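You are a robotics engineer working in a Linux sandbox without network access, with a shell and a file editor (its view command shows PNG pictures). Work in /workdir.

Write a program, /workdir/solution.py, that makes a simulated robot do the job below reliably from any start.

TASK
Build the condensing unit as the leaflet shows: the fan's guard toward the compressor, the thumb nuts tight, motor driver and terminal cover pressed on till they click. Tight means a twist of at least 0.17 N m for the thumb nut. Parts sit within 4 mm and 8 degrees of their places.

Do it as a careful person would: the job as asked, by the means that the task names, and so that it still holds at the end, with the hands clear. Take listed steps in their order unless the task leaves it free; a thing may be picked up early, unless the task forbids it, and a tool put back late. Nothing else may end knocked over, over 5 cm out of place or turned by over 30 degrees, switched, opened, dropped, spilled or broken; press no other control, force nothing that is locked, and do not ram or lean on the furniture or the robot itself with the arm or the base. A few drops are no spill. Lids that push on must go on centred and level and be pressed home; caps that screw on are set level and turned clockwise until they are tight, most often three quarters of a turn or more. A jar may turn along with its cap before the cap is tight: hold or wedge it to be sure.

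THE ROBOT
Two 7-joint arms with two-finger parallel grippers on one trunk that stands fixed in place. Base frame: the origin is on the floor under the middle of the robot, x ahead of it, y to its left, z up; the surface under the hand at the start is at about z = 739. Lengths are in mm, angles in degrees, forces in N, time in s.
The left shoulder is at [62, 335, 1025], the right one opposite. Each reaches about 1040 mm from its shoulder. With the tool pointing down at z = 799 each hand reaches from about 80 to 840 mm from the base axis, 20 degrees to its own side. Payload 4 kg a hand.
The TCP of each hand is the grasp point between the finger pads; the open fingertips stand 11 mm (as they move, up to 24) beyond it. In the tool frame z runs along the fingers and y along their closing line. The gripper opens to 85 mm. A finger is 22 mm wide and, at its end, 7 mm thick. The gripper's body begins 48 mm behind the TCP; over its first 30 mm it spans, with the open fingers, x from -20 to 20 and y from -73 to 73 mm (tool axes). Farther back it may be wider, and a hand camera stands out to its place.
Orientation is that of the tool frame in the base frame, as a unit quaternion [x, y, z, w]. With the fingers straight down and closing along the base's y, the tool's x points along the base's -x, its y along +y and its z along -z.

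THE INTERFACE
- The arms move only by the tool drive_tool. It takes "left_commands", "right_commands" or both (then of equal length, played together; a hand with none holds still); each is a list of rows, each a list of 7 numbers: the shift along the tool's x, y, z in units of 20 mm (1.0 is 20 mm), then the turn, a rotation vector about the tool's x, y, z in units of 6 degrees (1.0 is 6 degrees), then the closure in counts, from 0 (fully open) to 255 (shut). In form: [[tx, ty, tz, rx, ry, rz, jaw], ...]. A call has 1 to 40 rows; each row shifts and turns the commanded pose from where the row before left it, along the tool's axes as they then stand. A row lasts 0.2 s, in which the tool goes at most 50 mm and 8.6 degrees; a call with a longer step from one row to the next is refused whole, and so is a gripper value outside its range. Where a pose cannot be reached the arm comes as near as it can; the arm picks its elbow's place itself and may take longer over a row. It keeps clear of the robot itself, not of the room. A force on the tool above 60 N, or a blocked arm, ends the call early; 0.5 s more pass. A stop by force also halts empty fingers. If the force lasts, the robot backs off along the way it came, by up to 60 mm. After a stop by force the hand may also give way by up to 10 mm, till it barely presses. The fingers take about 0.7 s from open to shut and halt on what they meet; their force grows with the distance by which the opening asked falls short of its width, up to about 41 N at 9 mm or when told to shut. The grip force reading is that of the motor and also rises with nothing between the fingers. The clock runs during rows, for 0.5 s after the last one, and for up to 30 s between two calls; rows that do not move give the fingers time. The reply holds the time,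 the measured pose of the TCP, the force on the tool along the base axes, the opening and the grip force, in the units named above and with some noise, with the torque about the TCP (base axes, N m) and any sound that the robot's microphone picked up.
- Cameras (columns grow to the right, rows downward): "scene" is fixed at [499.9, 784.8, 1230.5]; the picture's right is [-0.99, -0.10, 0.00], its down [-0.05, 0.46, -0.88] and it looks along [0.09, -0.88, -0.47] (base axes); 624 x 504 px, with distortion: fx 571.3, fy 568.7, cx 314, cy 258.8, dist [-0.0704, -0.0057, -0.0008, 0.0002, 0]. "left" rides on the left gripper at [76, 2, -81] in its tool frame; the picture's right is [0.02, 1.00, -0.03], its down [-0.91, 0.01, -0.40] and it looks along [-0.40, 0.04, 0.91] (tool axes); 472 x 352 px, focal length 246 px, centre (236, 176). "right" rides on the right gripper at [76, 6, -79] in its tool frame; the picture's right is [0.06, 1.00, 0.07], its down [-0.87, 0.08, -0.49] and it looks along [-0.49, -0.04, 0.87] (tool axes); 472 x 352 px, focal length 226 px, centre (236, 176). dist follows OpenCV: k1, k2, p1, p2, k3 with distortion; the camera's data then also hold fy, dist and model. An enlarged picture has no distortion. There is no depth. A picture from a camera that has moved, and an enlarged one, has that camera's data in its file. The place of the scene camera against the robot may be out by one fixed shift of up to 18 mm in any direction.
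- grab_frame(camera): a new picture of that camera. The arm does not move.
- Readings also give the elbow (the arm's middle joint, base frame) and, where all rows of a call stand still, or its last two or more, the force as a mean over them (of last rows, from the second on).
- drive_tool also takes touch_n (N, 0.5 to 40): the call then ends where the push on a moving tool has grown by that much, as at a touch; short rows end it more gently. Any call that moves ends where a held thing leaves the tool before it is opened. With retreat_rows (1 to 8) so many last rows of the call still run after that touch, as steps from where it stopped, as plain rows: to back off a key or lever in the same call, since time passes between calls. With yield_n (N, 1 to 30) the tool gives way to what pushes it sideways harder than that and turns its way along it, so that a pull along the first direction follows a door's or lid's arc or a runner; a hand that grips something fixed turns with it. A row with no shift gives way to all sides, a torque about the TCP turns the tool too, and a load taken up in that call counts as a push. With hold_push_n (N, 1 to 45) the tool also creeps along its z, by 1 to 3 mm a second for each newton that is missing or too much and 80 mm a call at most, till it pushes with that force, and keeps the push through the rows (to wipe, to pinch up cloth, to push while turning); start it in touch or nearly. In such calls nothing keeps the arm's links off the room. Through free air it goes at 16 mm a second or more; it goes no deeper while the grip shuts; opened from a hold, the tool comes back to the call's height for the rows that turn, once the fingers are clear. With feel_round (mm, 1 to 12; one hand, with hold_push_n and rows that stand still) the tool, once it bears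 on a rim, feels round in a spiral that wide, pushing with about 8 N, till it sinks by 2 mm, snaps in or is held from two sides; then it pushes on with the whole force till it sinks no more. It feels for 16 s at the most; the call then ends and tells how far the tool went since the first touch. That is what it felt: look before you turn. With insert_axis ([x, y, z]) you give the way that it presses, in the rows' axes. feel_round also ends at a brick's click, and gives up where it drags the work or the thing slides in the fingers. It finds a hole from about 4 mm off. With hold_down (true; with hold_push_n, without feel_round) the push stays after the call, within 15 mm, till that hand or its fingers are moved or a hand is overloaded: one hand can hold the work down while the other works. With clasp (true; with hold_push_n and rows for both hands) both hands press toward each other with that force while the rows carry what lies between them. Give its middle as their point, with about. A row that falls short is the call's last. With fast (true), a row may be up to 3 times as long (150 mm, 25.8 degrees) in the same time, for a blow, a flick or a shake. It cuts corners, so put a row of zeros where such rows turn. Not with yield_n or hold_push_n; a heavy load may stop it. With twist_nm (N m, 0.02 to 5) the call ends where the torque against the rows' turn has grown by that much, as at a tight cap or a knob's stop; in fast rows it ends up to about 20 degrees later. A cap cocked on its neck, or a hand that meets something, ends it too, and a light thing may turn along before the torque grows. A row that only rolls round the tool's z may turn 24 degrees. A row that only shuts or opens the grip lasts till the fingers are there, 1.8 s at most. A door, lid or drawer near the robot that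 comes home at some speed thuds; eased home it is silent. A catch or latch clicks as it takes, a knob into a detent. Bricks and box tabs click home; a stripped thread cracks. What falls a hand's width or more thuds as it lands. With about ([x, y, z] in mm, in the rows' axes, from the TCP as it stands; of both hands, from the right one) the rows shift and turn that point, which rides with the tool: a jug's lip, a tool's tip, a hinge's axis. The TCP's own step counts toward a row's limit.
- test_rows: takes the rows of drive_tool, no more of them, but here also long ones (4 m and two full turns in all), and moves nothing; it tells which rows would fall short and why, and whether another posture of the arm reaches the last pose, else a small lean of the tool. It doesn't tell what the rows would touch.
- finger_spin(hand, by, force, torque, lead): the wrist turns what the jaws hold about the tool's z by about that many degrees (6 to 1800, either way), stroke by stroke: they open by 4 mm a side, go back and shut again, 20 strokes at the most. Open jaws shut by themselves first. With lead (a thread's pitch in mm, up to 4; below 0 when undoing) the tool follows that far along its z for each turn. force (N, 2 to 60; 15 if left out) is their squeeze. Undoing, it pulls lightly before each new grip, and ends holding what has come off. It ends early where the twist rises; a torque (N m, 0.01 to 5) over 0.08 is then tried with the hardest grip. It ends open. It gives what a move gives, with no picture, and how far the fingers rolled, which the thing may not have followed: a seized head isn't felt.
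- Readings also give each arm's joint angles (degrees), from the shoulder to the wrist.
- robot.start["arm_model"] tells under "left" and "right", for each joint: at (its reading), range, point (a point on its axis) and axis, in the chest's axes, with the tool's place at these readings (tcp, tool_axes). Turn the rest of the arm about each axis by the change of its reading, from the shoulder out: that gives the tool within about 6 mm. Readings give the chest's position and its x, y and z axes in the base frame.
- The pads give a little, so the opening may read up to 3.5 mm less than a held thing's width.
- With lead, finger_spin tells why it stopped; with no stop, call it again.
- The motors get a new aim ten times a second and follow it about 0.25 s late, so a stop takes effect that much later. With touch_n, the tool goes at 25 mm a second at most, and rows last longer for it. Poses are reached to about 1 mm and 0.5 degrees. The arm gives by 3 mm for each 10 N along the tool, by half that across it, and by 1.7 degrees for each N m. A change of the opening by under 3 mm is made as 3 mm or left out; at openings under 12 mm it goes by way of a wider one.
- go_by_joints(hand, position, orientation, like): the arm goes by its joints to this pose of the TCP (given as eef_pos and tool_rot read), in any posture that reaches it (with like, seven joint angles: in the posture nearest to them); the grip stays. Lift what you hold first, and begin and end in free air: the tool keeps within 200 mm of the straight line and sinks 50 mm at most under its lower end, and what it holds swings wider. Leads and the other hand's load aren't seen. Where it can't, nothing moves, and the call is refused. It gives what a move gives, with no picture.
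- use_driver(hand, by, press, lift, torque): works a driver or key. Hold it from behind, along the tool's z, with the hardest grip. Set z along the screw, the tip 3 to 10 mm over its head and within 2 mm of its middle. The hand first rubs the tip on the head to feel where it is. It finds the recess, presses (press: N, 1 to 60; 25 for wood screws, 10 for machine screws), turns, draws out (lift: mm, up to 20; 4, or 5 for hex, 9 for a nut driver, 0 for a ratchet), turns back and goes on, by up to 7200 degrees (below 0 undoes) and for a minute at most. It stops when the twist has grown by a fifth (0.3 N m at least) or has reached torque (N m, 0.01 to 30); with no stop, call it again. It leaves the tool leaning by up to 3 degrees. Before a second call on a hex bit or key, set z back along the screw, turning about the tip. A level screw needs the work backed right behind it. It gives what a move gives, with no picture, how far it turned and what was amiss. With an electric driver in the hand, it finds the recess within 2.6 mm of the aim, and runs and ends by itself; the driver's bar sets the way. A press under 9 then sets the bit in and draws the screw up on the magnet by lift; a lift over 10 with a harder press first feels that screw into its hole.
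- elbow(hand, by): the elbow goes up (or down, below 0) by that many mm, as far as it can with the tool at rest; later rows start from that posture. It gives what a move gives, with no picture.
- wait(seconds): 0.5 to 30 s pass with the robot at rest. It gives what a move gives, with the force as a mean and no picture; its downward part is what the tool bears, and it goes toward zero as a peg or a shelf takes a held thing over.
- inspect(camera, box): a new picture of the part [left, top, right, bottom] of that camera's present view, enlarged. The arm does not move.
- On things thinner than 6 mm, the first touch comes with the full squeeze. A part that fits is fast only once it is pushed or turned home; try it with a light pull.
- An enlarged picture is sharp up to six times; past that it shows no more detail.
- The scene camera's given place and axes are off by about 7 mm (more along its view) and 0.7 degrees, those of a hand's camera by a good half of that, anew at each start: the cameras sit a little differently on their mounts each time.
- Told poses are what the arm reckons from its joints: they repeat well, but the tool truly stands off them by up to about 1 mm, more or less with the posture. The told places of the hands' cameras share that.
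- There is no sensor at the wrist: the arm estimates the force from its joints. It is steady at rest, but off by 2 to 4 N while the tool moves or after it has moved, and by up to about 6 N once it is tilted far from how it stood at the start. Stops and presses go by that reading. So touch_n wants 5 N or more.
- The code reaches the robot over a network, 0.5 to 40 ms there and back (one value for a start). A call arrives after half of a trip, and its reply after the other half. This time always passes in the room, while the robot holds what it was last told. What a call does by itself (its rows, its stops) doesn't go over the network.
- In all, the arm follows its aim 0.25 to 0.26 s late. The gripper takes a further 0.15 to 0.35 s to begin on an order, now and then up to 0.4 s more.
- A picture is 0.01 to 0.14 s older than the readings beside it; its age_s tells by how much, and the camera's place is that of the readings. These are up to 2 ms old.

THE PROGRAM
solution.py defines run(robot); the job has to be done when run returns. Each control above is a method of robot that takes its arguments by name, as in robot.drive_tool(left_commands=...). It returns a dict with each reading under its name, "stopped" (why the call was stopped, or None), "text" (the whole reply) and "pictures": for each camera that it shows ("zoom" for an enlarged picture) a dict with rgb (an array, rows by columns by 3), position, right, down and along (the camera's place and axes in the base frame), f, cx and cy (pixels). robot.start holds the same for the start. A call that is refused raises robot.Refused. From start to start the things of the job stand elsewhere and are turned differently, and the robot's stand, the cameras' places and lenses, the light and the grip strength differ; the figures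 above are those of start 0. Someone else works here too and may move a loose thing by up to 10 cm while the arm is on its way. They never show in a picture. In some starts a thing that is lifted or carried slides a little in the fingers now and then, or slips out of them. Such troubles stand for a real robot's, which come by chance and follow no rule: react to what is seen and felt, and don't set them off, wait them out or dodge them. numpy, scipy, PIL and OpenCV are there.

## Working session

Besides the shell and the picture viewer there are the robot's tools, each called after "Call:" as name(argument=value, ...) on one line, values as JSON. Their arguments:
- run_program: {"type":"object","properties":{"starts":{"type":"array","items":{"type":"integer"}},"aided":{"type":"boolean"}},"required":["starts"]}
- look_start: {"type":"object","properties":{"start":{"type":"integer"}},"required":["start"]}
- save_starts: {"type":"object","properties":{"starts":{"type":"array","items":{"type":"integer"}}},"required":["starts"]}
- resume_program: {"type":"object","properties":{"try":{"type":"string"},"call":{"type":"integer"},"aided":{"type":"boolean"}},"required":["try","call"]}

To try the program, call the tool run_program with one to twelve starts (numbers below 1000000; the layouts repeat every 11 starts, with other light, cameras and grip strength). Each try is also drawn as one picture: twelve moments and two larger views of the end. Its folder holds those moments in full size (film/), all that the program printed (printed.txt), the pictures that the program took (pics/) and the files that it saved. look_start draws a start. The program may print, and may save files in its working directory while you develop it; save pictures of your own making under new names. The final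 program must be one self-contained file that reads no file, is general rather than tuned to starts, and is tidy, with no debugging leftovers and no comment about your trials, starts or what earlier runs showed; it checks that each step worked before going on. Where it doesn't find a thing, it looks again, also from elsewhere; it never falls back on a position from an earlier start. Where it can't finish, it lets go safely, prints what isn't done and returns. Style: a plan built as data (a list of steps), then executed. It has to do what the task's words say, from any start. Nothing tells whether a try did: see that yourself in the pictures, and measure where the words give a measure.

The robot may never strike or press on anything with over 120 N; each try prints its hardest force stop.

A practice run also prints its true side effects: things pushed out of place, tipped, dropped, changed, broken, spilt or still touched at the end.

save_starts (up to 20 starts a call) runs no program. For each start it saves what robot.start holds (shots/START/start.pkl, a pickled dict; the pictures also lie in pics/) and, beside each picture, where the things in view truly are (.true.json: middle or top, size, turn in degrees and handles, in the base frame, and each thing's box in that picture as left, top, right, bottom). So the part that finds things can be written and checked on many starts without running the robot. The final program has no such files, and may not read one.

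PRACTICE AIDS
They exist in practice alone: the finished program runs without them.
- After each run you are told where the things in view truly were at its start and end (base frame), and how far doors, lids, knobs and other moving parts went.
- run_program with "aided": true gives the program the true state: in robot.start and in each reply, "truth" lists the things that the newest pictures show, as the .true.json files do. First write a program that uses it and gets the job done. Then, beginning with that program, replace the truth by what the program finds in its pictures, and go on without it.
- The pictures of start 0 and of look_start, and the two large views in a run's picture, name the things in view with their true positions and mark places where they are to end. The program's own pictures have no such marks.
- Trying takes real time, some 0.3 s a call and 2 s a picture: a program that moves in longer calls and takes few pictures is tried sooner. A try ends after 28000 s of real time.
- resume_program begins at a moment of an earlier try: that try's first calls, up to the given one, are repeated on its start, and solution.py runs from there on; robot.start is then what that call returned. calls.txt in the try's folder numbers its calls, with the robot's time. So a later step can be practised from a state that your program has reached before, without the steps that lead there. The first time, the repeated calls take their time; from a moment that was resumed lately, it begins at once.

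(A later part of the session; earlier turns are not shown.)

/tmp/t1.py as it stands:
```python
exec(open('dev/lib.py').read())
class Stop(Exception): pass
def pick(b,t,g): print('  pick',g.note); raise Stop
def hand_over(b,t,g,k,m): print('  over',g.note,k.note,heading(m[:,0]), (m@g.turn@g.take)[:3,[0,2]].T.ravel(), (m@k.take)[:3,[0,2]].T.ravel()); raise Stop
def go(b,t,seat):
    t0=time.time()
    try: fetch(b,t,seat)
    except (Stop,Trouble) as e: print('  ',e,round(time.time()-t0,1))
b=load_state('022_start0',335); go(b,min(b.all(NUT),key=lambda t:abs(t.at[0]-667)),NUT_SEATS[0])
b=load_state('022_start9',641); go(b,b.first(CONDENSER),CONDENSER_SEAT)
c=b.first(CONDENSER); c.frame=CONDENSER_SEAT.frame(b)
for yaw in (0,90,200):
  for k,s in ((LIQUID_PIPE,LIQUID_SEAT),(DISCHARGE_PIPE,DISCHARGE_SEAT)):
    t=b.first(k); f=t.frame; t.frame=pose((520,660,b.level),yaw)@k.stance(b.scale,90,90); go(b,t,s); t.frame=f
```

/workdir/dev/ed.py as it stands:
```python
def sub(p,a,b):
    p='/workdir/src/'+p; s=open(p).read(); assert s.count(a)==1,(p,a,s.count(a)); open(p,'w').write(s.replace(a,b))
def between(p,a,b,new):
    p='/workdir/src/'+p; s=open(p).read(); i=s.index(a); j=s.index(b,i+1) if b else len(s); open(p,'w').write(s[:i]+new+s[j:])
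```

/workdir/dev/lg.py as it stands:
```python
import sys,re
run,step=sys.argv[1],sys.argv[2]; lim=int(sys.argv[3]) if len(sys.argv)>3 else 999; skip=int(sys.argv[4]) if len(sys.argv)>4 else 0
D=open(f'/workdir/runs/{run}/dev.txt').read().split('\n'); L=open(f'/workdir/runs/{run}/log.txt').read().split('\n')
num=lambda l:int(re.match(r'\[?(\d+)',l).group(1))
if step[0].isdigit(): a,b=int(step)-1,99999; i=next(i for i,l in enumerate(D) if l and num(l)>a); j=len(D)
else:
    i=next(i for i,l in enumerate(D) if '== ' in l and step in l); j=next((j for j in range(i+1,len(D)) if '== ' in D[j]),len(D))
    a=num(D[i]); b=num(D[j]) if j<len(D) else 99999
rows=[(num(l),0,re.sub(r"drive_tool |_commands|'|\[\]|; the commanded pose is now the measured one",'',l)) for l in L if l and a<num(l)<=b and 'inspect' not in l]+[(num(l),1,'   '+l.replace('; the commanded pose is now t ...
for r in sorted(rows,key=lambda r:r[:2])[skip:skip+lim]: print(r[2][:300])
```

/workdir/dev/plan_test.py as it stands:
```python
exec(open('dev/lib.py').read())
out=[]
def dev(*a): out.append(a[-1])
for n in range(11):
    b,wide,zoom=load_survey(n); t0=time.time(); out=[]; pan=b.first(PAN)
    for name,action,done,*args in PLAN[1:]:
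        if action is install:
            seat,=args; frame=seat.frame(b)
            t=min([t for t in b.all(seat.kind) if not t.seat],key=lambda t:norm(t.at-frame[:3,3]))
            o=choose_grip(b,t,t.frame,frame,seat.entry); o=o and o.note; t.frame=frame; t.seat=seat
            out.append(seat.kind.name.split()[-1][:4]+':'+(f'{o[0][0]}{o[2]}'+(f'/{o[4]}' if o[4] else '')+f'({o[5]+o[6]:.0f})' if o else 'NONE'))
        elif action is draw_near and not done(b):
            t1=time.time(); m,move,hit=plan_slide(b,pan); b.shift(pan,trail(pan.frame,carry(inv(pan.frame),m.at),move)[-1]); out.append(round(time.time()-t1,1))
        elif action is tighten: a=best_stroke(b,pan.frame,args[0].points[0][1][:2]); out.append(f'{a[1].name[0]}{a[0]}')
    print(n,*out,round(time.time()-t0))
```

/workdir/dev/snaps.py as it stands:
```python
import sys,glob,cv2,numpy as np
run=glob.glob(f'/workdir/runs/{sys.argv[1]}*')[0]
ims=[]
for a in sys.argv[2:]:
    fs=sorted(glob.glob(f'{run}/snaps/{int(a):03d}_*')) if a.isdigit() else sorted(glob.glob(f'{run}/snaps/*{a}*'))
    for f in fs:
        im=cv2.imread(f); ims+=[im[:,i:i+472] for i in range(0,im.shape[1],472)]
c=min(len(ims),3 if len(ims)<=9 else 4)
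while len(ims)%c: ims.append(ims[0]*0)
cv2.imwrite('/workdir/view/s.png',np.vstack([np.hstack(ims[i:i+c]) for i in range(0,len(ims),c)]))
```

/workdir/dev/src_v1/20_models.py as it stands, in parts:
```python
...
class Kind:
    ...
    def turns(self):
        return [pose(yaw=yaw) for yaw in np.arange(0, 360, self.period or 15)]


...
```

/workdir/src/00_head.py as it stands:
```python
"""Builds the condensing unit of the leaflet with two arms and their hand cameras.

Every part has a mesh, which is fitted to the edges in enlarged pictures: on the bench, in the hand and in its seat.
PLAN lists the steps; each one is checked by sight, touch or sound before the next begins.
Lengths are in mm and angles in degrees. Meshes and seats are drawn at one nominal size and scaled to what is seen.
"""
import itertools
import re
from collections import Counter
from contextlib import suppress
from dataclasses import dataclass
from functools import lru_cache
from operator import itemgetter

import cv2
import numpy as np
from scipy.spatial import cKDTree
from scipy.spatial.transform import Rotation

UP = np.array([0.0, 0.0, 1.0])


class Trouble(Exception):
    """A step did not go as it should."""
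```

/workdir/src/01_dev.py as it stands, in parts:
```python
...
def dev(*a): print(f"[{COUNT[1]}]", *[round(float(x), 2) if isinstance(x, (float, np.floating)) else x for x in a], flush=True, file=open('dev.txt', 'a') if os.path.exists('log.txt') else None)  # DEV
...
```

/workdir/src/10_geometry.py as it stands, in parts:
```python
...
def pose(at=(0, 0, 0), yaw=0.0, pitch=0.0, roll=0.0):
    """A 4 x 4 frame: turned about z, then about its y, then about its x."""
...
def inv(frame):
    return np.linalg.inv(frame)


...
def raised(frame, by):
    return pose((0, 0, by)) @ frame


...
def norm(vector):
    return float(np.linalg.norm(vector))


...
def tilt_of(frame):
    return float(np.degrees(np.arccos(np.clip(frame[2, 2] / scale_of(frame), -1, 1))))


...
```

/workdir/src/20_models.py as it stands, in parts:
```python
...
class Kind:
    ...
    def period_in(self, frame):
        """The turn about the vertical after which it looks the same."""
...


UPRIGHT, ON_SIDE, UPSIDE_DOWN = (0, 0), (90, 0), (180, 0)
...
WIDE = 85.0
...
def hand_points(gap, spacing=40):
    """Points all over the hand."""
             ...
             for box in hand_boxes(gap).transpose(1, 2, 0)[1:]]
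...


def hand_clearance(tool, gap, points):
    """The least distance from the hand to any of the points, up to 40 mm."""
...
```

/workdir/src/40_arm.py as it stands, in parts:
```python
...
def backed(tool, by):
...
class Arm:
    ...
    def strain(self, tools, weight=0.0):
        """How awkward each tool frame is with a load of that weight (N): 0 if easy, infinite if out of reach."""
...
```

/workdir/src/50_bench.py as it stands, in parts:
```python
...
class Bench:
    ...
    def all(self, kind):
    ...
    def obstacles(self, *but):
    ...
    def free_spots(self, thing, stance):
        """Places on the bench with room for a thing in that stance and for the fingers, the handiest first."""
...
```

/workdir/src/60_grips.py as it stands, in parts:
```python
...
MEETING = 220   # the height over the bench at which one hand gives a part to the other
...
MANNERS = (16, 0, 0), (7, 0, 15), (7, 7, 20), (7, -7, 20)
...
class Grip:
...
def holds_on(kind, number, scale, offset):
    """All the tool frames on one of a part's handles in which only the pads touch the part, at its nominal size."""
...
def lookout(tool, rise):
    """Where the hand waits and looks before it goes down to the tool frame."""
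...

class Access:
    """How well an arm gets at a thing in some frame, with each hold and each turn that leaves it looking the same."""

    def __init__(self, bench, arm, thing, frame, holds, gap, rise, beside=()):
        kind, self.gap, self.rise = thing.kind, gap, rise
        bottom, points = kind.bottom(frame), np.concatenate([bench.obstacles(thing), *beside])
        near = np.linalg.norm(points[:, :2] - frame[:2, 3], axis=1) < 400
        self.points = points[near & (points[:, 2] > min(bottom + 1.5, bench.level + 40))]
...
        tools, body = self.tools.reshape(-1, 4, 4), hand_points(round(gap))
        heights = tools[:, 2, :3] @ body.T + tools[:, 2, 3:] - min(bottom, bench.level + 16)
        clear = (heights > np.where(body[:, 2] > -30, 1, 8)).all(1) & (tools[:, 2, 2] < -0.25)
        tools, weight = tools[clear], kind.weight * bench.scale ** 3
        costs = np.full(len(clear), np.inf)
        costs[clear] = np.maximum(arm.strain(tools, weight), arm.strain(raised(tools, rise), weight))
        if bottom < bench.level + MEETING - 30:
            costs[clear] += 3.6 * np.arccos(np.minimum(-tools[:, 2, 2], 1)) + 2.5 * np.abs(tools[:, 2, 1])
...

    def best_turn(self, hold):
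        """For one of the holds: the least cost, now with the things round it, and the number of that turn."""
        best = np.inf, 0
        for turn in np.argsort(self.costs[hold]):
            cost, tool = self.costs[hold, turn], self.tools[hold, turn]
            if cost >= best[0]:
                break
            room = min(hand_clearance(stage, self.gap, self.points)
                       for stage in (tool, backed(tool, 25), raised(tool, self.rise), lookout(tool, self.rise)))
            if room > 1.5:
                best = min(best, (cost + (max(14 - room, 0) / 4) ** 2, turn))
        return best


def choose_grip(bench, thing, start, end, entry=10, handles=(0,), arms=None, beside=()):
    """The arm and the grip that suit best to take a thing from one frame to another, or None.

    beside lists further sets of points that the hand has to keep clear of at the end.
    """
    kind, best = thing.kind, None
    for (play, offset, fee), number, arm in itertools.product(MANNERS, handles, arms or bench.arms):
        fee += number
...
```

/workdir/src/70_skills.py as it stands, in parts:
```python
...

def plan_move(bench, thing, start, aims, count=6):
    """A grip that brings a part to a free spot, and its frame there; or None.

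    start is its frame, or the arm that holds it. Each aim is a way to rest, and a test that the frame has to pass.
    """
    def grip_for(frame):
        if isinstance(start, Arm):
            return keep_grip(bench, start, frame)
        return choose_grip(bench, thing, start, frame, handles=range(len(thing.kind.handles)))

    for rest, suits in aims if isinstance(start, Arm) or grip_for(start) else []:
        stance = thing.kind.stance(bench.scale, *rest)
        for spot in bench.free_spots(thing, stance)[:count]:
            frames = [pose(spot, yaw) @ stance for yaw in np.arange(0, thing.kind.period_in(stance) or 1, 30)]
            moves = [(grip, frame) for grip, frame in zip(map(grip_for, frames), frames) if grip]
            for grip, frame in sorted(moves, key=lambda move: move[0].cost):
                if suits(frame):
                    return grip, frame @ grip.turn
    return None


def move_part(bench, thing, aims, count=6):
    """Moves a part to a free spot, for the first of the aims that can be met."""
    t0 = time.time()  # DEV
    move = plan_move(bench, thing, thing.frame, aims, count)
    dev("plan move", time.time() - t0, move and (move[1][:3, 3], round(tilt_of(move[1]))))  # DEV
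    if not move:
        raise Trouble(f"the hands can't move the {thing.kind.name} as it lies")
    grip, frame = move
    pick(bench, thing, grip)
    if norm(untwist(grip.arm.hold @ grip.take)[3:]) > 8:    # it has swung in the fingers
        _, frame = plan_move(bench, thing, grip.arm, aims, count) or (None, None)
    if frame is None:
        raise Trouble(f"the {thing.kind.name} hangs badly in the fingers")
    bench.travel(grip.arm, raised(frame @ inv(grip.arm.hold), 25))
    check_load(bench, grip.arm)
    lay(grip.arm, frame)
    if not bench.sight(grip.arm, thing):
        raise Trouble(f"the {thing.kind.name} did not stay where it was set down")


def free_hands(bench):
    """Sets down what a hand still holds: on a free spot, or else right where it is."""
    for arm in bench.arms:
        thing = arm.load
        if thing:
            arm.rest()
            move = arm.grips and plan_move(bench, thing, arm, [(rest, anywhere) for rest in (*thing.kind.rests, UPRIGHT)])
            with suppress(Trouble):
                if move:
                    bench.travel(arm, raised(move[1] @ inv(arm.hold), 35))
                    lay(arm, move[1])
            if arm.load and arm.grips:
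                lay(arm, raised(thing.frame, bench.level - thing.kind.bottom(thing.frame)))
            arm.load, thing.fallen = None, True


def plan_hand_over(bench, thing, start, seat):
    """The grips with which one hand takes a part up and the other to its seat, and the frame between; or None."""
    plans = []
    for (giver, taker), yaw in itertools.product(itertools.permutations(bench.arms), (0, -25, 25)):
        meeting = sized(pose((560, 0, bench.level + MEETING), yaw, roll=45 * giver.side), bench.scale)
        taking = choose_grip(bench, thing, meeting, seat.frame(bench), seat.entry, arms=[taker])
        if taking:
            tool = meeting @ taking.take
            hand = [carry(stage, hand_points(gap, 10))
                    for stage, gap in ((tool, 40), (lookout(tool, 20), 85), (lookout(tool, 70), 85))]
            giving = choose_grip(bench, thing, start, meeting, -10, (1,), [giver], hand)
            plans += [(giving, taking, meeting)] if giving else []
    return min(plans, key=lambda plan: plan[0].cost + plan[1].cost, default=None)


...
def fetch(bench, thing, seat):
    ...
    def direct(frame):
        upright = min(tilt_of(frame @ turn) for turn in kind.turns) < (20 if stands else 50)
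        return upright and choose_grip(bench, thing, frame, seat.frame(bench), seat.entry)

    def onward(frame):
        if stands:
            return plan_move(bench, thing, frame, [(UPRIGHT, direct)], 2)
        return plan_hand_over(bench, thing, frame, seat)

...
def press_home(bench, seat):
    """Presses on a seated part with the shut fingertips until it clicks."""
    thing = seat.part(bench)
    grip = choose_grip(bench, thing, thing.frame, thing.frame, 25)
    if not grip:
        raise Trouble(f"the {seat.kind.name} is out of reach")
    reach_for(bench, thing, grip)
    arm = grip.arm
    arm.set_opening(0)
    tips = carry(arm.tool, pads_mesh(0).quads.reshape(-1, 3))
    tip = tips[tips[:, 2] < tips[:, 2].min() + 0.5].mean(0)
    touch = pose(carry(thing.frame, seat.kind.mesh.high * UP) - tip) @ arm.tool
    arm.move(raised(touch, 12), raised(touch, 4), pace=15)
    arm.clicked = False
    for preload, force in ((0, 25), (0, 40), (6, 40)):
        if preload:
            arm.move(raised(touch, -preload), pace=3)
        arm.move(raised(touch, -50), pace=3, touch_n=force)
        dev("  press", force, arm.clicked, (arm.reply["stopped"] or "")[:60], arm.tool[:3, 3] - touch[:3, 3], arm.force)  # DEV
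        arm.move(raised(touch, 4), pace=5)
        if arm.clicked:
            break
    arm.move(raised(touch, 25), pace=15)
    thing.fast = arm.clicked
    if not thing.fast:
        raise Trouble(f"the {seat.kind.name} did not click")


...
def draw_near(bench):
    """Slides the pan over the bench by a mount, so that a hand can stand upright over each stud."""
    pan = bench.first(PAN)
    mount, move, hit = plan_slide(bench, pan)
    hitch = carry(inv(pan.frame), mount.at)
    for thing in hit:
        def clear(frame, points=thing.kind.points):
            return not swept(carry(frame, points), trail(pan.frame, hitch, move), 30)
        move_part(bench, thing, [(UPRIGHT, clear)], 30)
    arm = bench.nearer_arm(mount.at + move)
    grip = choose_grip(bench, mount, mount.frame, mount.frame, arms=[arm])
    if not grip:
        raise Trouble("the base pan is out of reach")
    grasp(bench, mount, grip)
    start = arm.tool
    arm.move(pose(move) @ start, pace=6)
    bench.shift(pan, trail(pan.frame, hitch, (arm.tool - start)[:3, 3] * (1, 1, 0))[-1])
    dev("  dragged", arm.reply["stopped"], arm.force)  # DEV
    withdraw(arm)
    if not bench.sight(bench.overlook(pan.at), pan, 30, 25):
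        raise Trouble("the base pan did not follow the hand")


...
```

```bash
cd /workdir && cat > /tmp/e5.py <<'EOF'
exec(open('/workdir/dev/ed.py').read())
between('60_grips.py','class Access',None,'''class Access:
    """How well an arm gets at a thing in some frame, with each hold and each turn that leaves it looking the same."""

    def __init__(self, bench, arm, thing, frame, holds, gap, rise, beside=()):
        kind, self.arm, self.holds, self.gap, self.rise = thing.kind, arm, holds, gap, rise
        bottom, points = kind.bottom(frame), np.concatenate([bench.obstacles(thing), *beside])
        near = np.linalg.norm(points[:, :2] - frame[:2, 3], axis=1) < 400
        self.points = points[near & (points[:, 2] > min(bottom + 1.5, bench.level + 40))]
        self.tools = frame @ kind.turns @ holds[:, None]
        tools, body = self.tools.reshape(-1, 4, 4), hand_points(round(gap))
        heights = tools[:, 2, :3] @ body.T + tools[:, 2, 3:] - min(bottom, bench.level + 16)
        clear = (heights > np.where(body[:, 2] > -30, 1, 8)).all(1) & (tools[:, 2, 2] < -0.25)
        tools, weight = tools[clear], kind.weight * bench.scale ** 3
        costs = np.full(len(clear), np.inf)
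        costs[clear] = np.maximum(arm.strain(tools, weight), arm.strain(raised(tools, rise), weight))
        if bottom < bench.level + MEETING - 30:
            costs[clear] += 3.6 * np.arccos(np.minimum(-tools[:, 2, 2], 1)) + 2.5 * np.abs(tools[:, 2, 1])
        self.costs = costs.reshape(self.tools.shape[:2])
        self.least, self.turns = self.costs.min(1), {}

    def best_turn(self, hold):
        """For one of the holds: the least cost, now with the things round it, and that turn."""
        if hold not in self.turns:
            best = np.inf, 0
            for turn in np.argsort(self.costs[hold]):
                cost, tool = self.costs[hold, turn], self.tools[hold, turn]
                if cost < best[0] and hand_clearance(tool, self.gap, self.points) > 1.5:
                    stages = tool, backed(tool, 25), raised(tool, self.rise), lookout(tool, self.rise)
                    room = min(hand_clearance(stage, self.gap, self.points) for stage in stages)
                    best = min(best, (cost + (max(14 - room, 0) / 4) ** 2 if room > 1.5 else np.inf, turn))
            self.least[hold], self.turns[hold] = best
        return self.least[hold], self.turns[hold]


class Grips:
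    """The ways to take a thing that is in some frame."""

    def __init__(self, bench, thing, frame, handles=(0,), arms=None):
        self.bench, self.thing, self.ways = bench, thing, []
        self.start = frame  # DEV
        for (play, offset, fee), number, arm in itertools.product(MANNERS, handles, arms or bench.arms):
            handle, holds = thing.kind.handles[number], holds_on(thing.kind, number, bench.scale, offset)
            gap = min(handle.width * bench.scale + play, WIDE)
            self.ways.append((fee + number, handle, Access(bench, arm, thing, frame, holds, gap, handle.lift)))

    def best(self, end, entry=10, beside=()):
        """The grip that suits best to bring it to a frame, clear of the further sets of points beside that; or None."""
        best, least = None, np.inf
        for fee, handle, here in self.ways:
            holds = np.flatnonzero(here.least + fee < least)
            if len(holds):
                there = Access(self.bench, here.arm, self.thing, end, here.holds[holds],
                               handle.width * self.bench.scale + 8, entry + 10, beside)
                for bound, k in sorted(zip(here.least[holds] + there.least + fee, itertools.count())):
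                    if bound < least and here.best_turn(holds[k])[0] < least:
                        (taking, first), (putting, second) = here.best_turn(holds[k]), there.best_turn(k)
                        if taking + putting + fee < least:
                            least, (first, second) = taking + putting + fee, self.thing.kind.turns[[first, second]]
                            best = Grip(least, here.arm, second @ inv(first), first @ there.holds[k], handle, here.gap)
                            best.note = (here.arm.name, fee, *[round(180 - tilt_of(t)) * (1 if t[2, 0] > -.01 else -1) for t in (self.start @ best.take, end @ second @ there.holds[k])], round(float((end @ second @ there.holds[k])[2, 1]), 1), round(float(taking), 1), round(float(putting), 1))  # DEV
        return best


def keep_grip(bench, arm, end):
    """The grip that an arm has on its load, if that can bring it to a frame; or None."""
    cost, turn = Access(bench, arm, arm.load, end, inv(arm.hold)[None], arm.gap + 8, 20).best_turn(0)
    return Grip(cost, arm, arm.load.kind.turns[turn]) if np.isfinite(cost) else None
''')
between('70_skills.py','def plan_move','def move_part','''def any_grip(bench, thing, frame):
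    """A function that gives the best grip by any handle from this frame to another."""
    return Grips(bench, thing, frame, range(len(thing.kind.handles))).best


def plan_move(bench, thing, grip_for, aims, count=6):
    """A grip that brings a part to a free spot, and its frame there; or None.

    Each aim is a way to rest, and a test that the frame has to pass.
    """
    for rest, suits in aims:
        stance = thing.kind.stance(bench.scale, *rest)
        for spot in bench.free_spots(thing, stance)[:count]:
            frames = [pose(spot, yaw) @ stance for yaw in np.arange(0, thing.kind.period_in(stance) or 1, 30)]
            moves = [(grip, frame) for grip, frame in zip(map(grip_for, frames), frames) if grip]
            for grip, frame in sorted(moves, key=lambda move: move[0].cost):
                if suits(frame):
                    return grip, frame @ grip.turn
    return None


''')
sub('70_skills.py','plan_move(bench, thing, thing.frame, aims, count)','plan_move(bench, thing, any_grip(bench, thing, thing.frame), aims, count)')
sub('70_skills.py','plan_move(bench, thing, grip.arm, aims, count)','plan_move(bench, thing, partial(keep_grip, bench, grip.arm), aims, count)')
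sub('70_skills.py','''            move = arm.grips and plan_move(bench, thing, arm, [(rest, anywhere) for rest in (*thing.kind.rests, UPRIGHT)])
''','''            aims = [(rest, anywhere) for rest in (*thing.kind.rests, UPRIGHT)]
            move = arm.grips and plan_move(bench, thing, partial(keep_grip, bench, arm), aims)
''')
sub('70_skills.py','plan_move(bench, thing, frame, [(UPRIGHT, direct)], 2)','plan_move(bench, thing, any_grip(bench, thing, frame), [(UPRIGHT, direct)], 2)')
sub('70_skills.py','choose_grip(bench, thing, meeting, seat.frame(bench), seat.entry, arms=[taker])','Grips(bench, thing, meeting, arms=[taker]).best(seat.frame(bench), seat.entry)')
sub('70_skills.py','choose_grip(bench, thing, start, meeting, -10, (1,), [giver], hand)','Grips(bench, thing, start, [1], [giver]).best(meeting, -10, hand)')
sub('70_skills.py','choose_grip(bench, thing, frame, seat.frame(bench), seat.entry)','Grips(bench, thing, frame).best(seat.frame(bench), seat.entry)')
sub('70_skills.py','choose_grip(bench, thing, thing.frame, thing.frame, 25)','Grips(bench, thing, thing.frame).best(thing.frame, 25)')
sub('70_skills.py','choose_grip(bench, mount, mount.frame, mount.frame, arms=[arm])','Grips(bench, mount, mount.frame, arms=[arm]).best(mount.frame)')
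sub('00_head.py','import lru_cache','import lru_cache, partial')
EOF
python3 /tmp/e5.py; sed -i 's/choose_grip(b,t,t.frame,frame,seat.entry)/Grips(b,t,t.frame).best(frame,seat.entry)/' dev/plan_test.py; python3 /tmp/t1.py | cut -c1-130; dev/build.sh "dev/notight.py dev/drop.py"
```

```text
[0] plan move 5.75 (array([ 520.  , -200.  ,  755.44]), 180)
  pick ('right', 21, -10, -12, 0.0, 7.4, 0.8)
    5.7
[0] plan move 0.73 (array([560.  , 660.  , 739.43]), 0)
  pick ('left', 1, 18, -72, 0.0, 4.8, 4.6)
    0.7
  over ('left', 1, -30, -75, -0.0, 2.3, 0.3) ('right', 0, -12, -46, 0.7, 0.2, 4.8) -25.000000000000004 [ 0.11  0.23 -0.97 -0.41 -0
    1.0
  over ('left', 1, 12, 57, 0.0, 1.0, 1.0) ('right', 0, 0, 45, 0.7, 0.1, 8.0) 0.0 [ 0.   -0.54  0.84 -0.   -0.84 -0.54] [ 1.  0.  0
    0.9
  over ('left', 1, 24, 69, 0.0, 2.3, 1.7) ('right', 0, -12, -46, 0.7, 0.2, 4.8) -25.000000000000004 [-0.15 -0.32  0.93 -0.39 -0.85
    0.8
  over ('left', 1, -12, -57, -0.0, 1.7, 0.1) ('right', 0, 0, 45, 0.7, 0.0, 8.0) 25.000000000000004 [-0.23  0.49 -0.84  0.35 -0.76 
    0.4
  over ('left', 1, -24, -69, 0.0, 1.6, 0.6) ('right', 0, -12, -46, 0.7, 0.2, 4.8) -25.000000000000004 [ 0.15  0.32 -0.93 -0.39 -0.
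    0.2
  over ('left', 1, -12, -57, -0.0, 0.8, 0.1) ('right', 0, 0, 45, 0.7, 0.0, 8.0) 25.000000000000004 [-0.23  0.49 -0.84  0.35 -0.76 
    0.2
2025 solution.py
```

Call:
run_program(starts=[0,1,2,3,7,9], aided=true)

```text
start 0: the program crashed; ended at 2142 s after 812 calls; force stops 0; side effects: none; picture: runs/023_start0/film.png
truly, at the start (base frame, mm): compressor mount middle [553.0, -300.0, 746.0], turned -79.0 degrees; compressor mount middle [604.0, -345.0, 746.0], turned -85.0 degrees; compressor mount middle [514.0, -421.0, 746.0], turned -91.0 degrees; small compressor middle [696.0, -388.0, 792.0], turned -118.0 degrees; guarded fan middle [699.0, 115.0, 782.0], turned -120.0 degrees; finned condenser middle [689.0, 255.0, 806.0], turned 88.0 degrees; small receiver middle [751.0, 195.0, 806.0], turned -68.0 degrees; discharge pipe middle [691.0, 315.0, 764.0], turned 178.0 degrees; liquid pipe middle [636.0, 195.0, 765.0], turned 178.0 degrees; thumb nut middle [481.0, -259.0, 746.0], turned -94.0 degrees; thumb nut middle [607.0, -547.0, 746.0], turned -70.0 degrees; thumb nut middle [555.0, -381.0, 746.0], turned -90.0 degrees; terminal cover middle [498.0, -304.0, 747.0], turned -121.0 degrees; motor driver middle [707.0, -522.0, 762.0], turned -25.0 degrees; base pan middle [742.0, -101.0, 759.0], turned -80.0 degrees; leaflet middle [931.0, -515.0, 863.0], turned -123.0 degrees
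truly, at the end (base frame, mm): compressor mount middle [703.0, -253.0, 758.0], turned 51.0 degrees; compressor mount middle [754.0, -166.0, 758.0], turned -29.0 degrees; compressor mount middle [652.0, -165.0, 758.0], turned -29.0 degrees; small compressor middle [703.0, -210.0, 819.0], turned -91.0 degrees; guarded fan middle [699.0, 115.0, 782.0], turned -120.0 degrees; finned condenser middle [689.0, 255.0, 806.0], turned 88.0 degrees; small receiver middle [751.0, 195.0, 806.0], turned -68.0 degrees; discharge pipe middle [691.0, 315.0, 764.0], turned 178.0 degrees; liquid pipe middle [636.0, 195.0, 765.0], turned 178.0 degrees; thumb nut middle [754.0, -167.0, 784.0], turned -134.0 degrees; thumb nut middle [607.0, -547.0, 746.0], turned -70.0 degrees; thumb nut middle [653.0, -165.0, 784.0], turned 88.0 degrees; terminal cover middle [713.0, -199.0, 854.0], turned -66.0 degrees; motor driver middle [614.0, -226.0, 774.0], turned 89.0 degrees; base pan middle [687.0, -121.0, 759.0], turned -91.0 degrees
Trouble with 'set thumb nut 1': the thumb nut has slipped.
Trouble with 'set thumb nut 2': the fingers did not get hold of the thumb nut.
Trouble with 'set thumb nut 2': the fingers did not get hold of the thumb nut.
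Trouble with 'set thumb nut 2': the fingers did not get hold of the thumb nut.
GIVEN UP set thumb nut 2
Trouble with 'set thumb nut 3': the fingers did not get hold of the thumb nut.
Trouble with 'set thumb nut 3': the fingers did not get hold of the thumb nut.
Trouble with 'set the terminal cover': no terminal cover was found.
Trouble with 'set the terminal cover': the hands can't move the terminal cover as it lies.
Trouble with 'set the terminal cover': the hands can't move the terminal cover as it lies.
GIVEN UP set the terminal cover
Traceback (most recent call last):
  File "solution.py", line 1985, in run
    action(bench, *arguments)
    ~~~~~~^^^^^^^^^^^^^^^^^^^
  File "solution.py", line 1762, in press_home
    grip = Grips(bench, thing, thing.frame).best(thing.frame, 25)
                               ^^^^^^^^^^^
AttributeError: 'NoneType' object has no attribute 'frame'

start 1: the program ran to its end; ended at 2358 s after 890 calls; force stops 0; side effects: none; picture: runs/023_start1/film.png
truly, at the start (base frame, mm): compressor mount middle [699.0, -69.0, 742.0], turned -41.0 degrees; compressor mount middle [750.0, -162.0, 742.0], turned -111.0 degrees; compressor mount middle [611.0, -159.0, 742.0], turned -110.0 degrees; small compressor middle [879.0, -108.0, 791.0], turned -62.0 degrees; guarded fan middle [653.0, 343.0, 781.0], turned -78.0 degrees; finned condenser middle [606.0, 511.0, 806.0], turned 89.0 degrees; small receiver middle [674.0, 448.0, 806.0], turned -68.0 degrees; discharge pipe middle [608.0, 575.0, 762.0], turned 179.0 degrees; liquid pipe middle [550.0, 446.0, 763.0], turned 179.0 degrees; thumb nut middle [685.0, -131.0, 742.0], turned -90.0 degrees; thumb nut middle [556.0, -6.0, 742.0], turned -91.0 degrees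; thumb nut middle [627.0, -247.0, 742.0], turned -97.0 degrees; terminal cover middle [697.0, -214.0, 743.0], turned -95.0 degrees; motor driver middle [929.0, -252.0, 759.0], turned 13.0 degrees; parts board middle [606.0, 507.0, 742.0], turned -91.0 degrees; base pan middle [766.0, 165.0, 756.0], turned -127.0 degrees
truly, at the end (base frame, mm): compressor mount middle [737.0, 111.0, 754.0], turned -14.0 degrees; compressor mount middle [631.0, 92.0, 754.0], turned -58.0 degrees; compressor mount middle [669.0, 194.0, 754.0], turned 4.0 degrees; small compressor middle [668.0, 122.0, 819.0], turned -140.0 degrees; guarded fan middle [798.0, 229.0, 793.0], turned -140.0 degrees; finned condenser middle [824.0, 250.0, 812.0], turned 40.0 degrees; small receiver middle [701.0, 263.0, 812.0], turned -120.0 degrees; discharge pipe middle [780.0, 170.0, 888.0], turned -158.0 degrees; liquid pipe middle [743.0, 280.0, 889.0], turned -158.0 degrees; thumb nut middle [632.0, 92.0, 782.0], turned 0.0 degrees; thumb nut middle [738.0, 111.0, 782.0], turned 7.0 degrees; terminal cover middle [668.0, 130.0, 855.0], turned -83.0 degrees; motor driver middle [593.0, 182.0, 772.0], turned -140.0 degrees; parts board middle [606.0, 507.0, 742.0], turned -91.0 degrees
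The condensing unit is built.

start 2: the program ran to its end; ended at 2557 s after 995 calls; force stops 0; side effects: none; picture: runs/023_start2/film.png
truly, at the start (base frame, mm): compressor mount middle [600.0, -98.0, 743.0], turned -90.0 degrees; compressor mount middle [643.0, -213.0, 743.0], turned -92.0 degrees; compressor mount middle [650.0, -422.0, 743.0], turned -136.0 degrees; small compressor middle [763.0, -293.0, 791.0], turned -72.0 degrees; guarded fan middle [848.0, 171.0, 780.0], turned -76.0 degrees; finned condenser middle [652.0, 307.0, 805.0], turned 84.0 degrees; small receiver middle [712.0, 240.0, 805.0], turned 63.0 degrees; discharge pipe middle [659.0, 370.0, 762.0], turned 174.0 degrees; liquid pipe middle [592.0, 248.0, 763.0], turned 174.0 degrees; thumb nut middle [538.0, -136.0, 743.0], turned -56.0 degrees; thumb nut middle [523.0, -239.0, 743.0], turned -75.0 degrees; thumb nut middle [483.0, -389.0, 743.0], turned -126.0 degrees; terminal cover middle [606.0, -403.0, 744.0], turned -89.0 degrees; motor driver middle [780.0, -428.0, 760.0], turned 15.0 degrees; parts board middle [652.0, 304.0, 743.0], turned -96.0 degrees; base pan middle [764.0, -47.0, 756.0], turned -82.0 degrees
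truly, at the end (base frame, mm): compressor mount middle [626.0, -115.0, 755.0], turned -135.0 degrees; compressor mount middle [709.0, -50.0, 755.0], turned -88.0 degrees; compressor mount middle [610.0, -11.0, 755.0], turned -55.0 degrees; small compressor middle [642.0, -73.0, 819.0], turned -112.0 degrees; guarded fan middle [706.0, 79.0, 792.0], turned -112.0 degrees; finned condenser middle [719.0, 110.0, 811.0], turned 68.0 degrees; small receiver middle [607.0, 64.0, 811.0], turned 18.0 degrees; discharge pipe middle [717.0, 21.0, 885.0], turned -130.0 degrees; liquid pipe middle [635.0, 98.0, 886.0], turned 50.0 degrees; thumb nut middle [708.0, -50.0, 781.0], turned 30.0 degrees; thumb nut middle [625.0, -115.0, 781.0], turned -45.0 degrees; thumb nut middle [610.0, -11.0, 782.0], turned -174.0 degrees; terminal cover middle [638.0, -67.0, 853.0], turned 64.0 degrees; motor driver middle [550.0, -55.0, 772.0], turned 68.0 degrees; parts board middle [652.0, 304.0, 743.0], turned -96.0 degrees
Trouble with 'set the discharge pipe': the discharge pipe does not go into its seat.
The condensing unit is built.

start 3: the program ran to its end; ended at 2853 s after 1055 calls; force stops 0; side effects: none; picture: runs/023_start3/film.png
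truly, at the start (base frame, mm): compressor mount middle [569.0, 12.0, 753.0], turned -56.0 degrees; compressor mount middle [632.0, -164.0, 753.0], turned -92.0 degrees; compressor mount middle [679.0, -150.0, 753.0], turned -51.0 degrees; small compressor middle [828.0, -114.0, 799.0], turned -91.0 degrees; guarded fan middle [666.0, 349.0, 789.0], turned -96.0 degrees; finned condenser middle [677.0, 495.0, 812.0], turned 79.0 degrees; small receiver middle [728.0, 427.0, 812.0], turned 65.0 degrees; discharge pipe middle [688.0, 554.0, 771.0], turned 169.0 degrees; liquid pipe middle [615.0, 445.0, 772.0], turned 169.0 degrees; thumb nut middle [540.0, -52.0, 753.0], turned -64.0 degrees; thumb nut middle [580.0, -51.0, 753.0], turned -62.0 degrees; thumb nut middle [556.0, -150.0, 753.0], turned -48.0 degrees; terminal cover middle [691.0, -195.0, 754.0], turned -91.0 degrees; motor driver middle [903.0, -262.0, 769.0], turned -37.0 degrees; base pan middle [684.0, 140.0, 766.0], turned -80.0 degrees; parts board middle [676.0, 492.0, 753.0], turned -101.0 degrees
truly, at the end (base frame, mm): compressor mount middle [733.0, 99.0, 764.0], turned -42.0 degrees; compressor mount middle [633.0, 92.0, 764.0], turned 8.0 degrees; compressor mount middle [690.0, 9.0, 764.0], turned -20.0 degrees; small compressor middle [687.0, 52.0, 825.0], turned -85.0 degrees; guarded fan middle [677.0, 208.0, 800.0], turned -85.0 degrees; finned condenser middle [673.0, 240.0, 817.0], turned 94.0 degrees; small receiver middle [598.0, 153.0, 817.0], turned 52.0 degrees; discharge pipe middle [710.0, 162.0, 888.0], turned 78.0 degrees; liquid pipe middle [611.0, 193.0, 889.0], turned -103.0 degrees; thumb nut middle [690.0, 9.0, 789.0], turned -75.0 degrees; thumb nut middle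 [733.0, 99.0, 789.0], turned 89.0 degrees; thumb nut middle [633.0, 91.0, 789.0], turned 90.0 degrees; terminal cover middle [681.0, 56.0, 857.0], turned -42.0 degrees; motor driver middle [601.0, 28.0, 780.0], turned -86.0 degrees; parts board middle [676.0, 492.0, 753.0], turned -101.0 degrees
Trouble with 'set thumb nut 2': the fingers did not get hold of the thumb nut.
Trouble with 'set thumb nut 2': the fingers did not get hold of the thumb nut.
Trouble with 'set the liquid pipe': the receiver is not where it was.
Trouble with 'set the liquid pipe': the receiver is not where it was.
Trouble with 'set the discharge pipe': the discharge pipe did not stay where it was set down.
The condensing unit is built.

start 7: the program crashed; ended at 2481 s after 898 calls; force stops 0; side effects: cu nut1 on the floor; picture: runs/023_start7/film.png
truly, at the start (base frame, mm): compressor mount middle [631.0, -245.0, 754.0], turned -86.0 degrees; compressor mount middle [602.0, -32.0, 754.0], turned -126.0 degrees; compressor mount middle [627.0, -74.0, 754.0], turned -73.0 degrees; small compressor middle [833.0, -124.0, 806.0], turned -54.0 degrees; guarded fan middle [705.0, 345.0, 795.0], turned -74.0 degrees; finned condenser middle [678.0, 525.0, 822.0], turned 75.0 degrees; small receiver middle [730.0, 442.0, 822.0], turned 102.0 degrees; discharge pipe middle [696.0, 591.0, 775.0], turned 165.0 degrees; liquid pipe middle [602.0, 473.0, 776.0], turned 165.0 degrees; thumb nut middle [534.0, -83.0, 754.0], turned -78.0 degrees; thumb nut middle [716.0, -78.0, 754.0], turned -119.0 degrees; thumb nut middle [620.0, -146.0, 754.0], turned -81.0 degrees; terminal cover middle [723.0, -275.0, 755.0], turned -118.0 degrees; motor driver middle [824.0,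 -271.0, 772.0], turned 10.0 degrees; base pan middle [730.0, 138.0, 769.0], turned -83.0 degrees
truly, at the end (base frame, mm): 
Trouble with 'set the compressor': the compressor is not where it was.
Trouble with 'set thumb nut 3': the hands can't move the thumb nut as it lies.
Trouble with 'set thumb nut 3': the hands can't move the thumb nut as it lies.
Trouble with 'set thumb nut 3': the hands can't move the thumb nut as it lies.
Trouble with 'set thumb nut 3': the hands can't move the thumb nut as it lies.
GIVEN UP set thumb nut 3
Trouble with 'set the terminal cover': the terminal cover does not go into its seat.
Trouble with 'set the terminal cover': the terminal cover does not go into its seat.
Trouble with 'set the terminal cover': the terminal cover does not go into its seat.
GIVEN UP set the terminal cover
Traceback (most recent call last):
  File "solution.py", line 1985, in run
    action(bench, *arguments)
    ~~~~~~^^^^^^^^^^^^^^^^^^^
  File "solution.py", line 1762, in press_home
    grip = Grips(bench, thing, thing.frame).best(thing.frame, 25)
                               ^^^^^^^^^^^
AttributeError: 'NoneType' object has no attribute 'frame'

start 9: the program ran to its end; ended at 2015 s after 830 calls; force stops 0; side effects: cu liquid was dropped, not set down; picture: runs/023_start9/film.png
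truly, at the start (base frame, mm): compressor mount middle [484.0, 213.0, 746.0], turned -57.0 degrees; compressor mount middle [588.0, 276.0, 746.0], turned -17.0 degrees; compressor mount middle [544.0, 156.0, 746.0], turned -70.0 degrees; small compressor middle [783.0, 341.0, 795.0], turned -60.0 degrees; guarded fan middle [393.0, 640.0, 784.0], turned -45.0 degrees; finned condenser middle [385.0, 845.0, 809.0], turned 127.0 degrees; small receiver middle [477.0, 836.0, 809.0], turned -141.0 degrees; discharge pipe middle [346.0, 896.0, 765.0], turned -143.0 degrees; liquid pipe middle [380.0, 758.0, 766.0], turned -143.0 degrees; thumb nut middle [695.0, 234.0, 746.0], turned -38.0 degrees; thumb nut middle [605.0, 189.0, 746.0], turned -88.0 degrees; thumb nut middle [606.0, 99.0, 746.0], turned -54.0 degrees; terminal cover middle [652.0, 52.0, 747.0], turned -37.0 degrees; motor driver middle [883.0, 279.0, 763.0], turned 27.0 degrees; base pan middle [523.0, 436.0, 759.0], turned -13.0 degrees; parts board middle [387.0, 841.0, 745.0], turned -53.0 degrees
truly, at the end (base frame, mm): compressor mount middle [664.0, 423.0, 758.0], turned -163.0 degrees; compressor mount middle [586.0, 497.0, 758.0], turned -108.0 degrees; compressor mount middle [562.0, 391.0, 758.0], turned -103.0 degrees; small compressor middle [619.0, 434.0, 823.0], turned -13.0 degrees; guarded fan middle [454.0, 472.0, 796.0], turned -13.0 degrees; finned condenser middle [420.0, 480.0, 815.0], turned 167.0 degrees; small receiver middle [486.0, 374.0, 815.0], turned -67.0 degrees; discharge pipe middle [512.0, 494.0, 892.0], turned 150.0 degrees; liquid pipe middle [447.0, 398.0, 893.0], turned 149.0 degrees; thumb nut middle [585.0, 496.0, 786.0], turned 88.0 degrees; thumb nut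 middle [665.0, 423.0, 786.0], turned -24.0 degrees; thumb nut middle [561.0, 391.0, 786.0], turned -18.0 degrees; terminal cover middle [613.0, 429.0, 859.0], turned -157.0 degrees; motor driver middle [617.0, 337.0, 775.0], turned -13.0 degrees; base pan middle [523.0, 436.0, 759.0], turned -13.0 degrees
Trouble with 'set the discharge pipe': the discharge pipe has slipped.
The condensing unit is built.
```

```bash
cd /workdir; cat > dev/ev.sh <<'EOF'
#!/bin/bash
# ev.sh RUN "step" [pattern]: events of a step
awk -v s="== $2" '/== / && !/== trouble/ {on=index($0,s)>0} on' runs/$1/dev.txt | grep -E "${3:-INJECT|examine|TROUBLE|grip|plan move|in hand|down}" | grep -v "was stopped" | sed -E 's/ +/ /g; s/\[ /[/g; s/([0-9]\.[0-9])[0-9]( |\])/\1\2/g' | cut -c1-${W:-170}
EOF
chmod +x dev/ev.sh; dev/ev.sh 023_start0 "set thumb nut 2" ; echo; dev/ev.sh 023_start0 "set thumb nut 3" "INJECT|examine|TROUBLE|grip"; echo; dev/ev.sh 023_start3 "set thumb nut 2" "INJECT|examine|TROUBLE|grip"; echo;  dev/ev.sh 023_start0 "set the terminal" "INJECT|examine|TROUBLE|grip"
```

```text
[391] grip thumb nut ('right', 0, 0, 0, 0.0, 0.0, 0.8)
[396] gripped -1.0 39.9 [-0.2 -0.4 -0.2 -0.3 -0.4 -0.2] [0.9 1.1 -1.3]
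[398] in hand thumb nut [0.1 -0.1 0.0 -0.0 0.5 -0.1] support 0.8 [-1.0 -0.3 1.4 0.6 -0.3 0.2] 0.86
[400] INJECTED DROP thumb nut [642.3 -305.2 817.9]
[416] examine thumb nut [642.3 -305.2 817.9] -> thumb nut [629.5 -347.4 751.2] tilt 80.5 bottom 0.0 support 0.0
[428] examine thumb nut [625. -345. 751.0] -> thumb nut [627.5 -346.4 747.8] tilt 177.4 bottom 0.0 support 0.84
[428] plan move 1.1 (array([620. , -367.52, 751.0]), 90)
[428] grip thumb nut ('right', 1, -40, 48, 0.0, 2.6, 4.6)
[434] gripped -11.4 0.2 [-1.0 -0.2 -0.9 0.3 -0.2 -0.2] [-2.1 -0.6 0.5]
[436] TROUBLE the fingers did not get hold of the thumb nut
[445] plan move 0.7 (array([640. , -367.52, 751.0]), 90)
[445] grip thumb nut ('right', 1, -40, 48, 0.0, 2.6, 4.5)
[451] gripped -12.2 0.2 [-0.6 -0.6 -0.7 0.3 0.0 -0.3] [-0.5 0.2 1.4]
[453] TROUBLE the fingers did not get hold of the thumb nut
[468] examine thumb nut [629.3 -344.4 747.4 ] -> thumb nut [639.9 -340.9 748.0] tilt 176.4 bottom 0.0 support 0.86
[468] plan move 0.7 (array([640. , -347.52, 751.0]), 90)
[468] grip thumb nut ('right', 1, -39, 48, 0.0, 2.6, 4.5)
[474] gripped -12.2 0.0 [-0.9 -0.2 -1.5 0.5 -0.1 0.1] [-2.1 -0.3 3. ]
[476] TROUBLE the fingers did not get hold of the thumb nut

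[487] grip thumb nut ('right', 1, -42, 42, 0.0, 2.9, 4.1)
[493] gripped -1.0 36.7 [-0.2 -0.0 -0. -0.3 -0.2 -0.1] [-0.3 0.2 -2.3]
[497] INJECTED DROP thumb nut [553.0 -367.7 772.1]
[511] examine thumb nut [553.0 -367.7 772.1] -> thumb nut [547.4 -355.9 748.2] tilt 175.0 bottom 0.0 support 0.85
[511] grip thumb nut ('right', 1, -37, 48, 0.0, 2.4, 4.7)
[517] gripped -12.2 0.1 [-0.7 0.1 -3.1 -0.0 0.0 -0.5] [2.7 2.4 4.2]
[519] TROUBLE the fingers did not get hold of the thumb nut
[529] grip thumb nut ('right', 1, -37, 48, 0.0, 2.4, 4.7)
[534] gripped -11.8 0.0 [-0.7 0.3 -3.2 -0.2 0.1 -0.0] [1.9 1.9 3.1]
[536] TROUBLE the fingers did not get hold of the thumb nut
[546] grip thumb nut ('right', 1, -31, 54, 0.0, 2.0, 5.2)
[551] gripped -1.0 39.6 [-0.9 0.1 0.5 -0.0 0.0 -0.0] [1.2 1.5 -0.2]
[562] grip thumb nut ('right', 0, -40, 48, 0.0, 2.6, 4.7)
[568] gripped -1.0 41.1 [-0.3 0.2 -0.7 -0.0 -0.3 0.3] [-0.1 1.7 -0.7]
[578] grip thumb nut ('right', 0, 6, 6, 0.0, 0.4, 0.5)
[583] gripped 0.1 40.6 [0.4 -0.0 0.0 -0.1 -0.0 0.0] [-0.3 0.5 0. ]

[304] grip thumb nut ('right', 0, 6, 6, 0.0, 0.4, 0.8)
[310] gripped -1.0 35.8 [-0.0 0.1 -0.3 -0.1 0.2 -0.1] [2.2 0.2 0.1]
[314] INJECTED DROP thumb nut [637.9 -12.5 826.9]
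[333] examine thumb nut [637.8 -12.5 826.8] -> thumb nut [582.1 -9.1 757.2] tilt 64.9 bottom 0.0 support 0.0
[349] examine thumb nut [630. -55. 757.1] -> thumb nut [632.0 -55.6 754.1] tilt 177.0 bottom 0.0 support 0.81
[349] grip thumb nut ('right', 1, 46, -42, -0.0, 4.4, 2.8)
[355] gripped -12.1 0.5 [0.4 -0.4 -2.1 0.0 -0.1 -0.0] [-0.1 -0.6 3.8]
[357] TROUBLE the fingers did not get hold of the thumb nut
[371] grip thumb nut ('right', 1, 47, -42, -0.0, 4.3, 2.8)
[378] gripped -12.4 0.0 [0.4 -0.6 -0.8 0.1 0.0 -0.1] [0.3 0.6 3.3]
[380] TROUBLE the fingers did not get hold of the thumb nut
[400] examine thumb nut [635.0 -61.1 754.9] -> thumb nut [641.9 -69.3 753.7] tilt 179.2 bottom 0.0 support 0.74
[400] grip thumb nut ('right', 1, 47, -42, -0.0, 4.3, 2.8)
[406] gripped -0.7 35.8 [0.0 0.2 0.0 0.2 -0.1 0.0] [1.2 0.5 1.5]
[416] grip thumb nut ('right', 0, -29, 60, 0.0, 3.6, 5.7)
[422] gripped -1.0 35.8 [-0.7 -0.4 -0.6 -0.1 0.0 -0.0] [0.7 0.3 0.4]
[431] grip thumb nut ('right', 0, 6, 6, 0.0, 0.4, 0.7)
[436] gripped 0.4 35.9 [-0.0 0.1 0.1 -0.2 0.3 -0.1] [1.1 -0.8 2.4]

[667] grip terminal cover ('right', 0, 0, 0, 0.0, 0.0, 4.3)
[672] gripped -0.5 41.1 [-0.2 0.2 -0.3 0.1 0.3 -0.1] [-0.3 0.3 0.4]
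[676] INJECTED DROP terminal cover [698.4 -205.0 912.9]
[687] examine terminal cover [698.5 -205.0 912.9] -> terminal cover [712.8 -198.5 854.6] tilt 39.3 bottom 100.6 support 0.0
[701] examine terminal cover [650. 170. 751.8] -> terminal cover [645.2 175.4 751.9 ] tilt 89.3 bottom 0.0 support 0.0
[708] examine terminal cover [790. 250. 751.8] -> terminal cover [769.8 250. 750.9] tilt 164.6 bottom 0.0 support 0.0
[714] examine terminal cover [785. 230. 763.8] -> terminal cover [789.7 243.5 757.9] tilt 86.1 bottom 5.6 support 0.0
[720] examine terminal cover [790. 290. 751.8] -> terminal cover [757.4 324.6 757.4] tilt 90.7 bottom 5.6 support 0.0
[726] examine terminal cover [760. 180. 751.8] -> terminal cover [755.4 202.6 753.0] tilt 80.3 bottom 0.0 support 0.0
[752] examine terminal cover [750. 195. 751.8] -> terminal cover [747.5 191.8 754.3] tilt 46.9 bottom 0.0 support 0.0
[758] examine terminal cover [705. 175. 748.3] -> terminal cover [745.9 192.7 754.2] tilt 44.2 bottom 0.0 support 0.0
[765] examine terminal cover [965. 885. 748.3] -> terminal cover [924.8 926.5 765.7] tilt 53.9 bottom 11.2 support 0.0
[771] examine terminal cover [950. 870. 763.8] -> terminal cover [947.1 915.4 765.7] tilt 51.7 bottom 11.2 support 0.0
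[777] examine terminal cover [970. 905. 751.8] -> terminal cover [931.0 970.9 752.7] tilt 26.1 bottom 0.0 support 0.0
[777] TROUBLE no terminal cover was found
[794] examine terminal cover [1050. 940. 763.8] -> terminal cover [1056.6 932.3 752.3] tilt 94.4 bottom 0.0 support 0.0
[800] examine terminal cover [1065. 975. 751.8] -> terminal cover [1081.8 1021.1 772.5] tilt 40.0 bottom 18.5 support 0.5
[806] examine terminal cover [1060. 955. 751.8] -> terminal cover [1076.5 1017.3 782.2] tilt 61.2 bottom 27.8 support 0.84
[806] TROUBLE the hands can't move the terminal cover as it lies
[809] TROUBLE the hands can't move the terminal cover as it lies
```

```bash
cd /workdir && ls runs/023_start0/snaps | grep -E "_(43[0-9]|51[2-9]|54[7-9]|55[0-4]|687|806|428)_" | tr '\n' ' '; python3 dev/lg.py 023_start0 429 7 | cut -c1-260; grep -E "^\[(43[01]|51[34]|548)\] sight" runs/023_start0/dev.txt | cut -c1-160; python3 dev/snaps.py 023_start0 _431_ _514_ _553_ _687_ _806_
```

```text
117_428_examine_thumb_nut.png 118_431_thumb_nut.png 119_439_base_pan.png 145_514_thumb_nut.png 159_548_thumb_nut.png 160_553_held_thumb_nut.png 196_687_examine_terminal_cover.png 210_806_examine_terminal_cover.png 429 {right: 40} 1044.5 [592.3, -369.1, 821.6] [-2.3, 0.5, -0.2] [-0.1, -0.21, -0.4] 85.2 0.1 [-51.7, 50.2, -45.3, 117.0, -14.9, -1.8, -109.7] 
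430 {right: 2} 1045.5 [592.3, -369.2, 821.9] [-2.3, 0.6, -0.3] [-0.1, -0.22, -0.41] 85.2 0.0 [-51.7, 50.1, -45.2, 117.0, -14.9, -1.8, -109.7] 
   [431] sight thumb nut [ 624.83 -347.56  755.21] 179.45 moved [ 3.03 -1.13  0.3  -0.44  0.58  0.31] support 0.78
432 {right: 3} 1047.2 [597.2, -364.1, 785.0] [-2.9, 0.3, -0.9] [0.06, -0.33, -0.33] 39.2 0.1 [-49.5, 55.4, -43.4, 115.6, -14.3, -4.4, -108.2] 
433 {right: 1, touch_n: 8} 1048.8 [612.1, -355.1, 767.0] [-2.5, -0.6, -1.2] [0.31, -0.25, -0.31] 39.2 0.0 [-47.1, 58.6, -42.8, 114.0, -14.5, -7.2, -107.9] 
434 {right: 2} 1050.3 [612.1, -355.4, 768.1] [-2.1, -0.6, 0.5] [0.32, -0.18, -0.2] 11.6 0.2 [-46.7, 58.2, -42.6, 114.2, -14.6, -7.6, -107.9] 
   [434] gripped -11.42 0.2 [-1.05 -0.2  -0.98  0.34 -0.2  -0.25] [-2.1 -0.6  0.5]
[431] sight thumb nut [ 624.83 -347.56  755.21] 179.45 moved [ 3.03 -1.13  0.3  -0.44  0.58  0.31] support 0.78
[514] sight thumb nut [ 549.21 -354.99  755.27] 178.17 moved [-2.24  1.35  0.71 -0.88  0.49 -0.37] support 0.79
[548] sight thumb nut [ 544.   -357.55  755.48] -179.2 moved [-1.67  1.76 -0.12  2.45  2.45 -2.14] support 0.82
```

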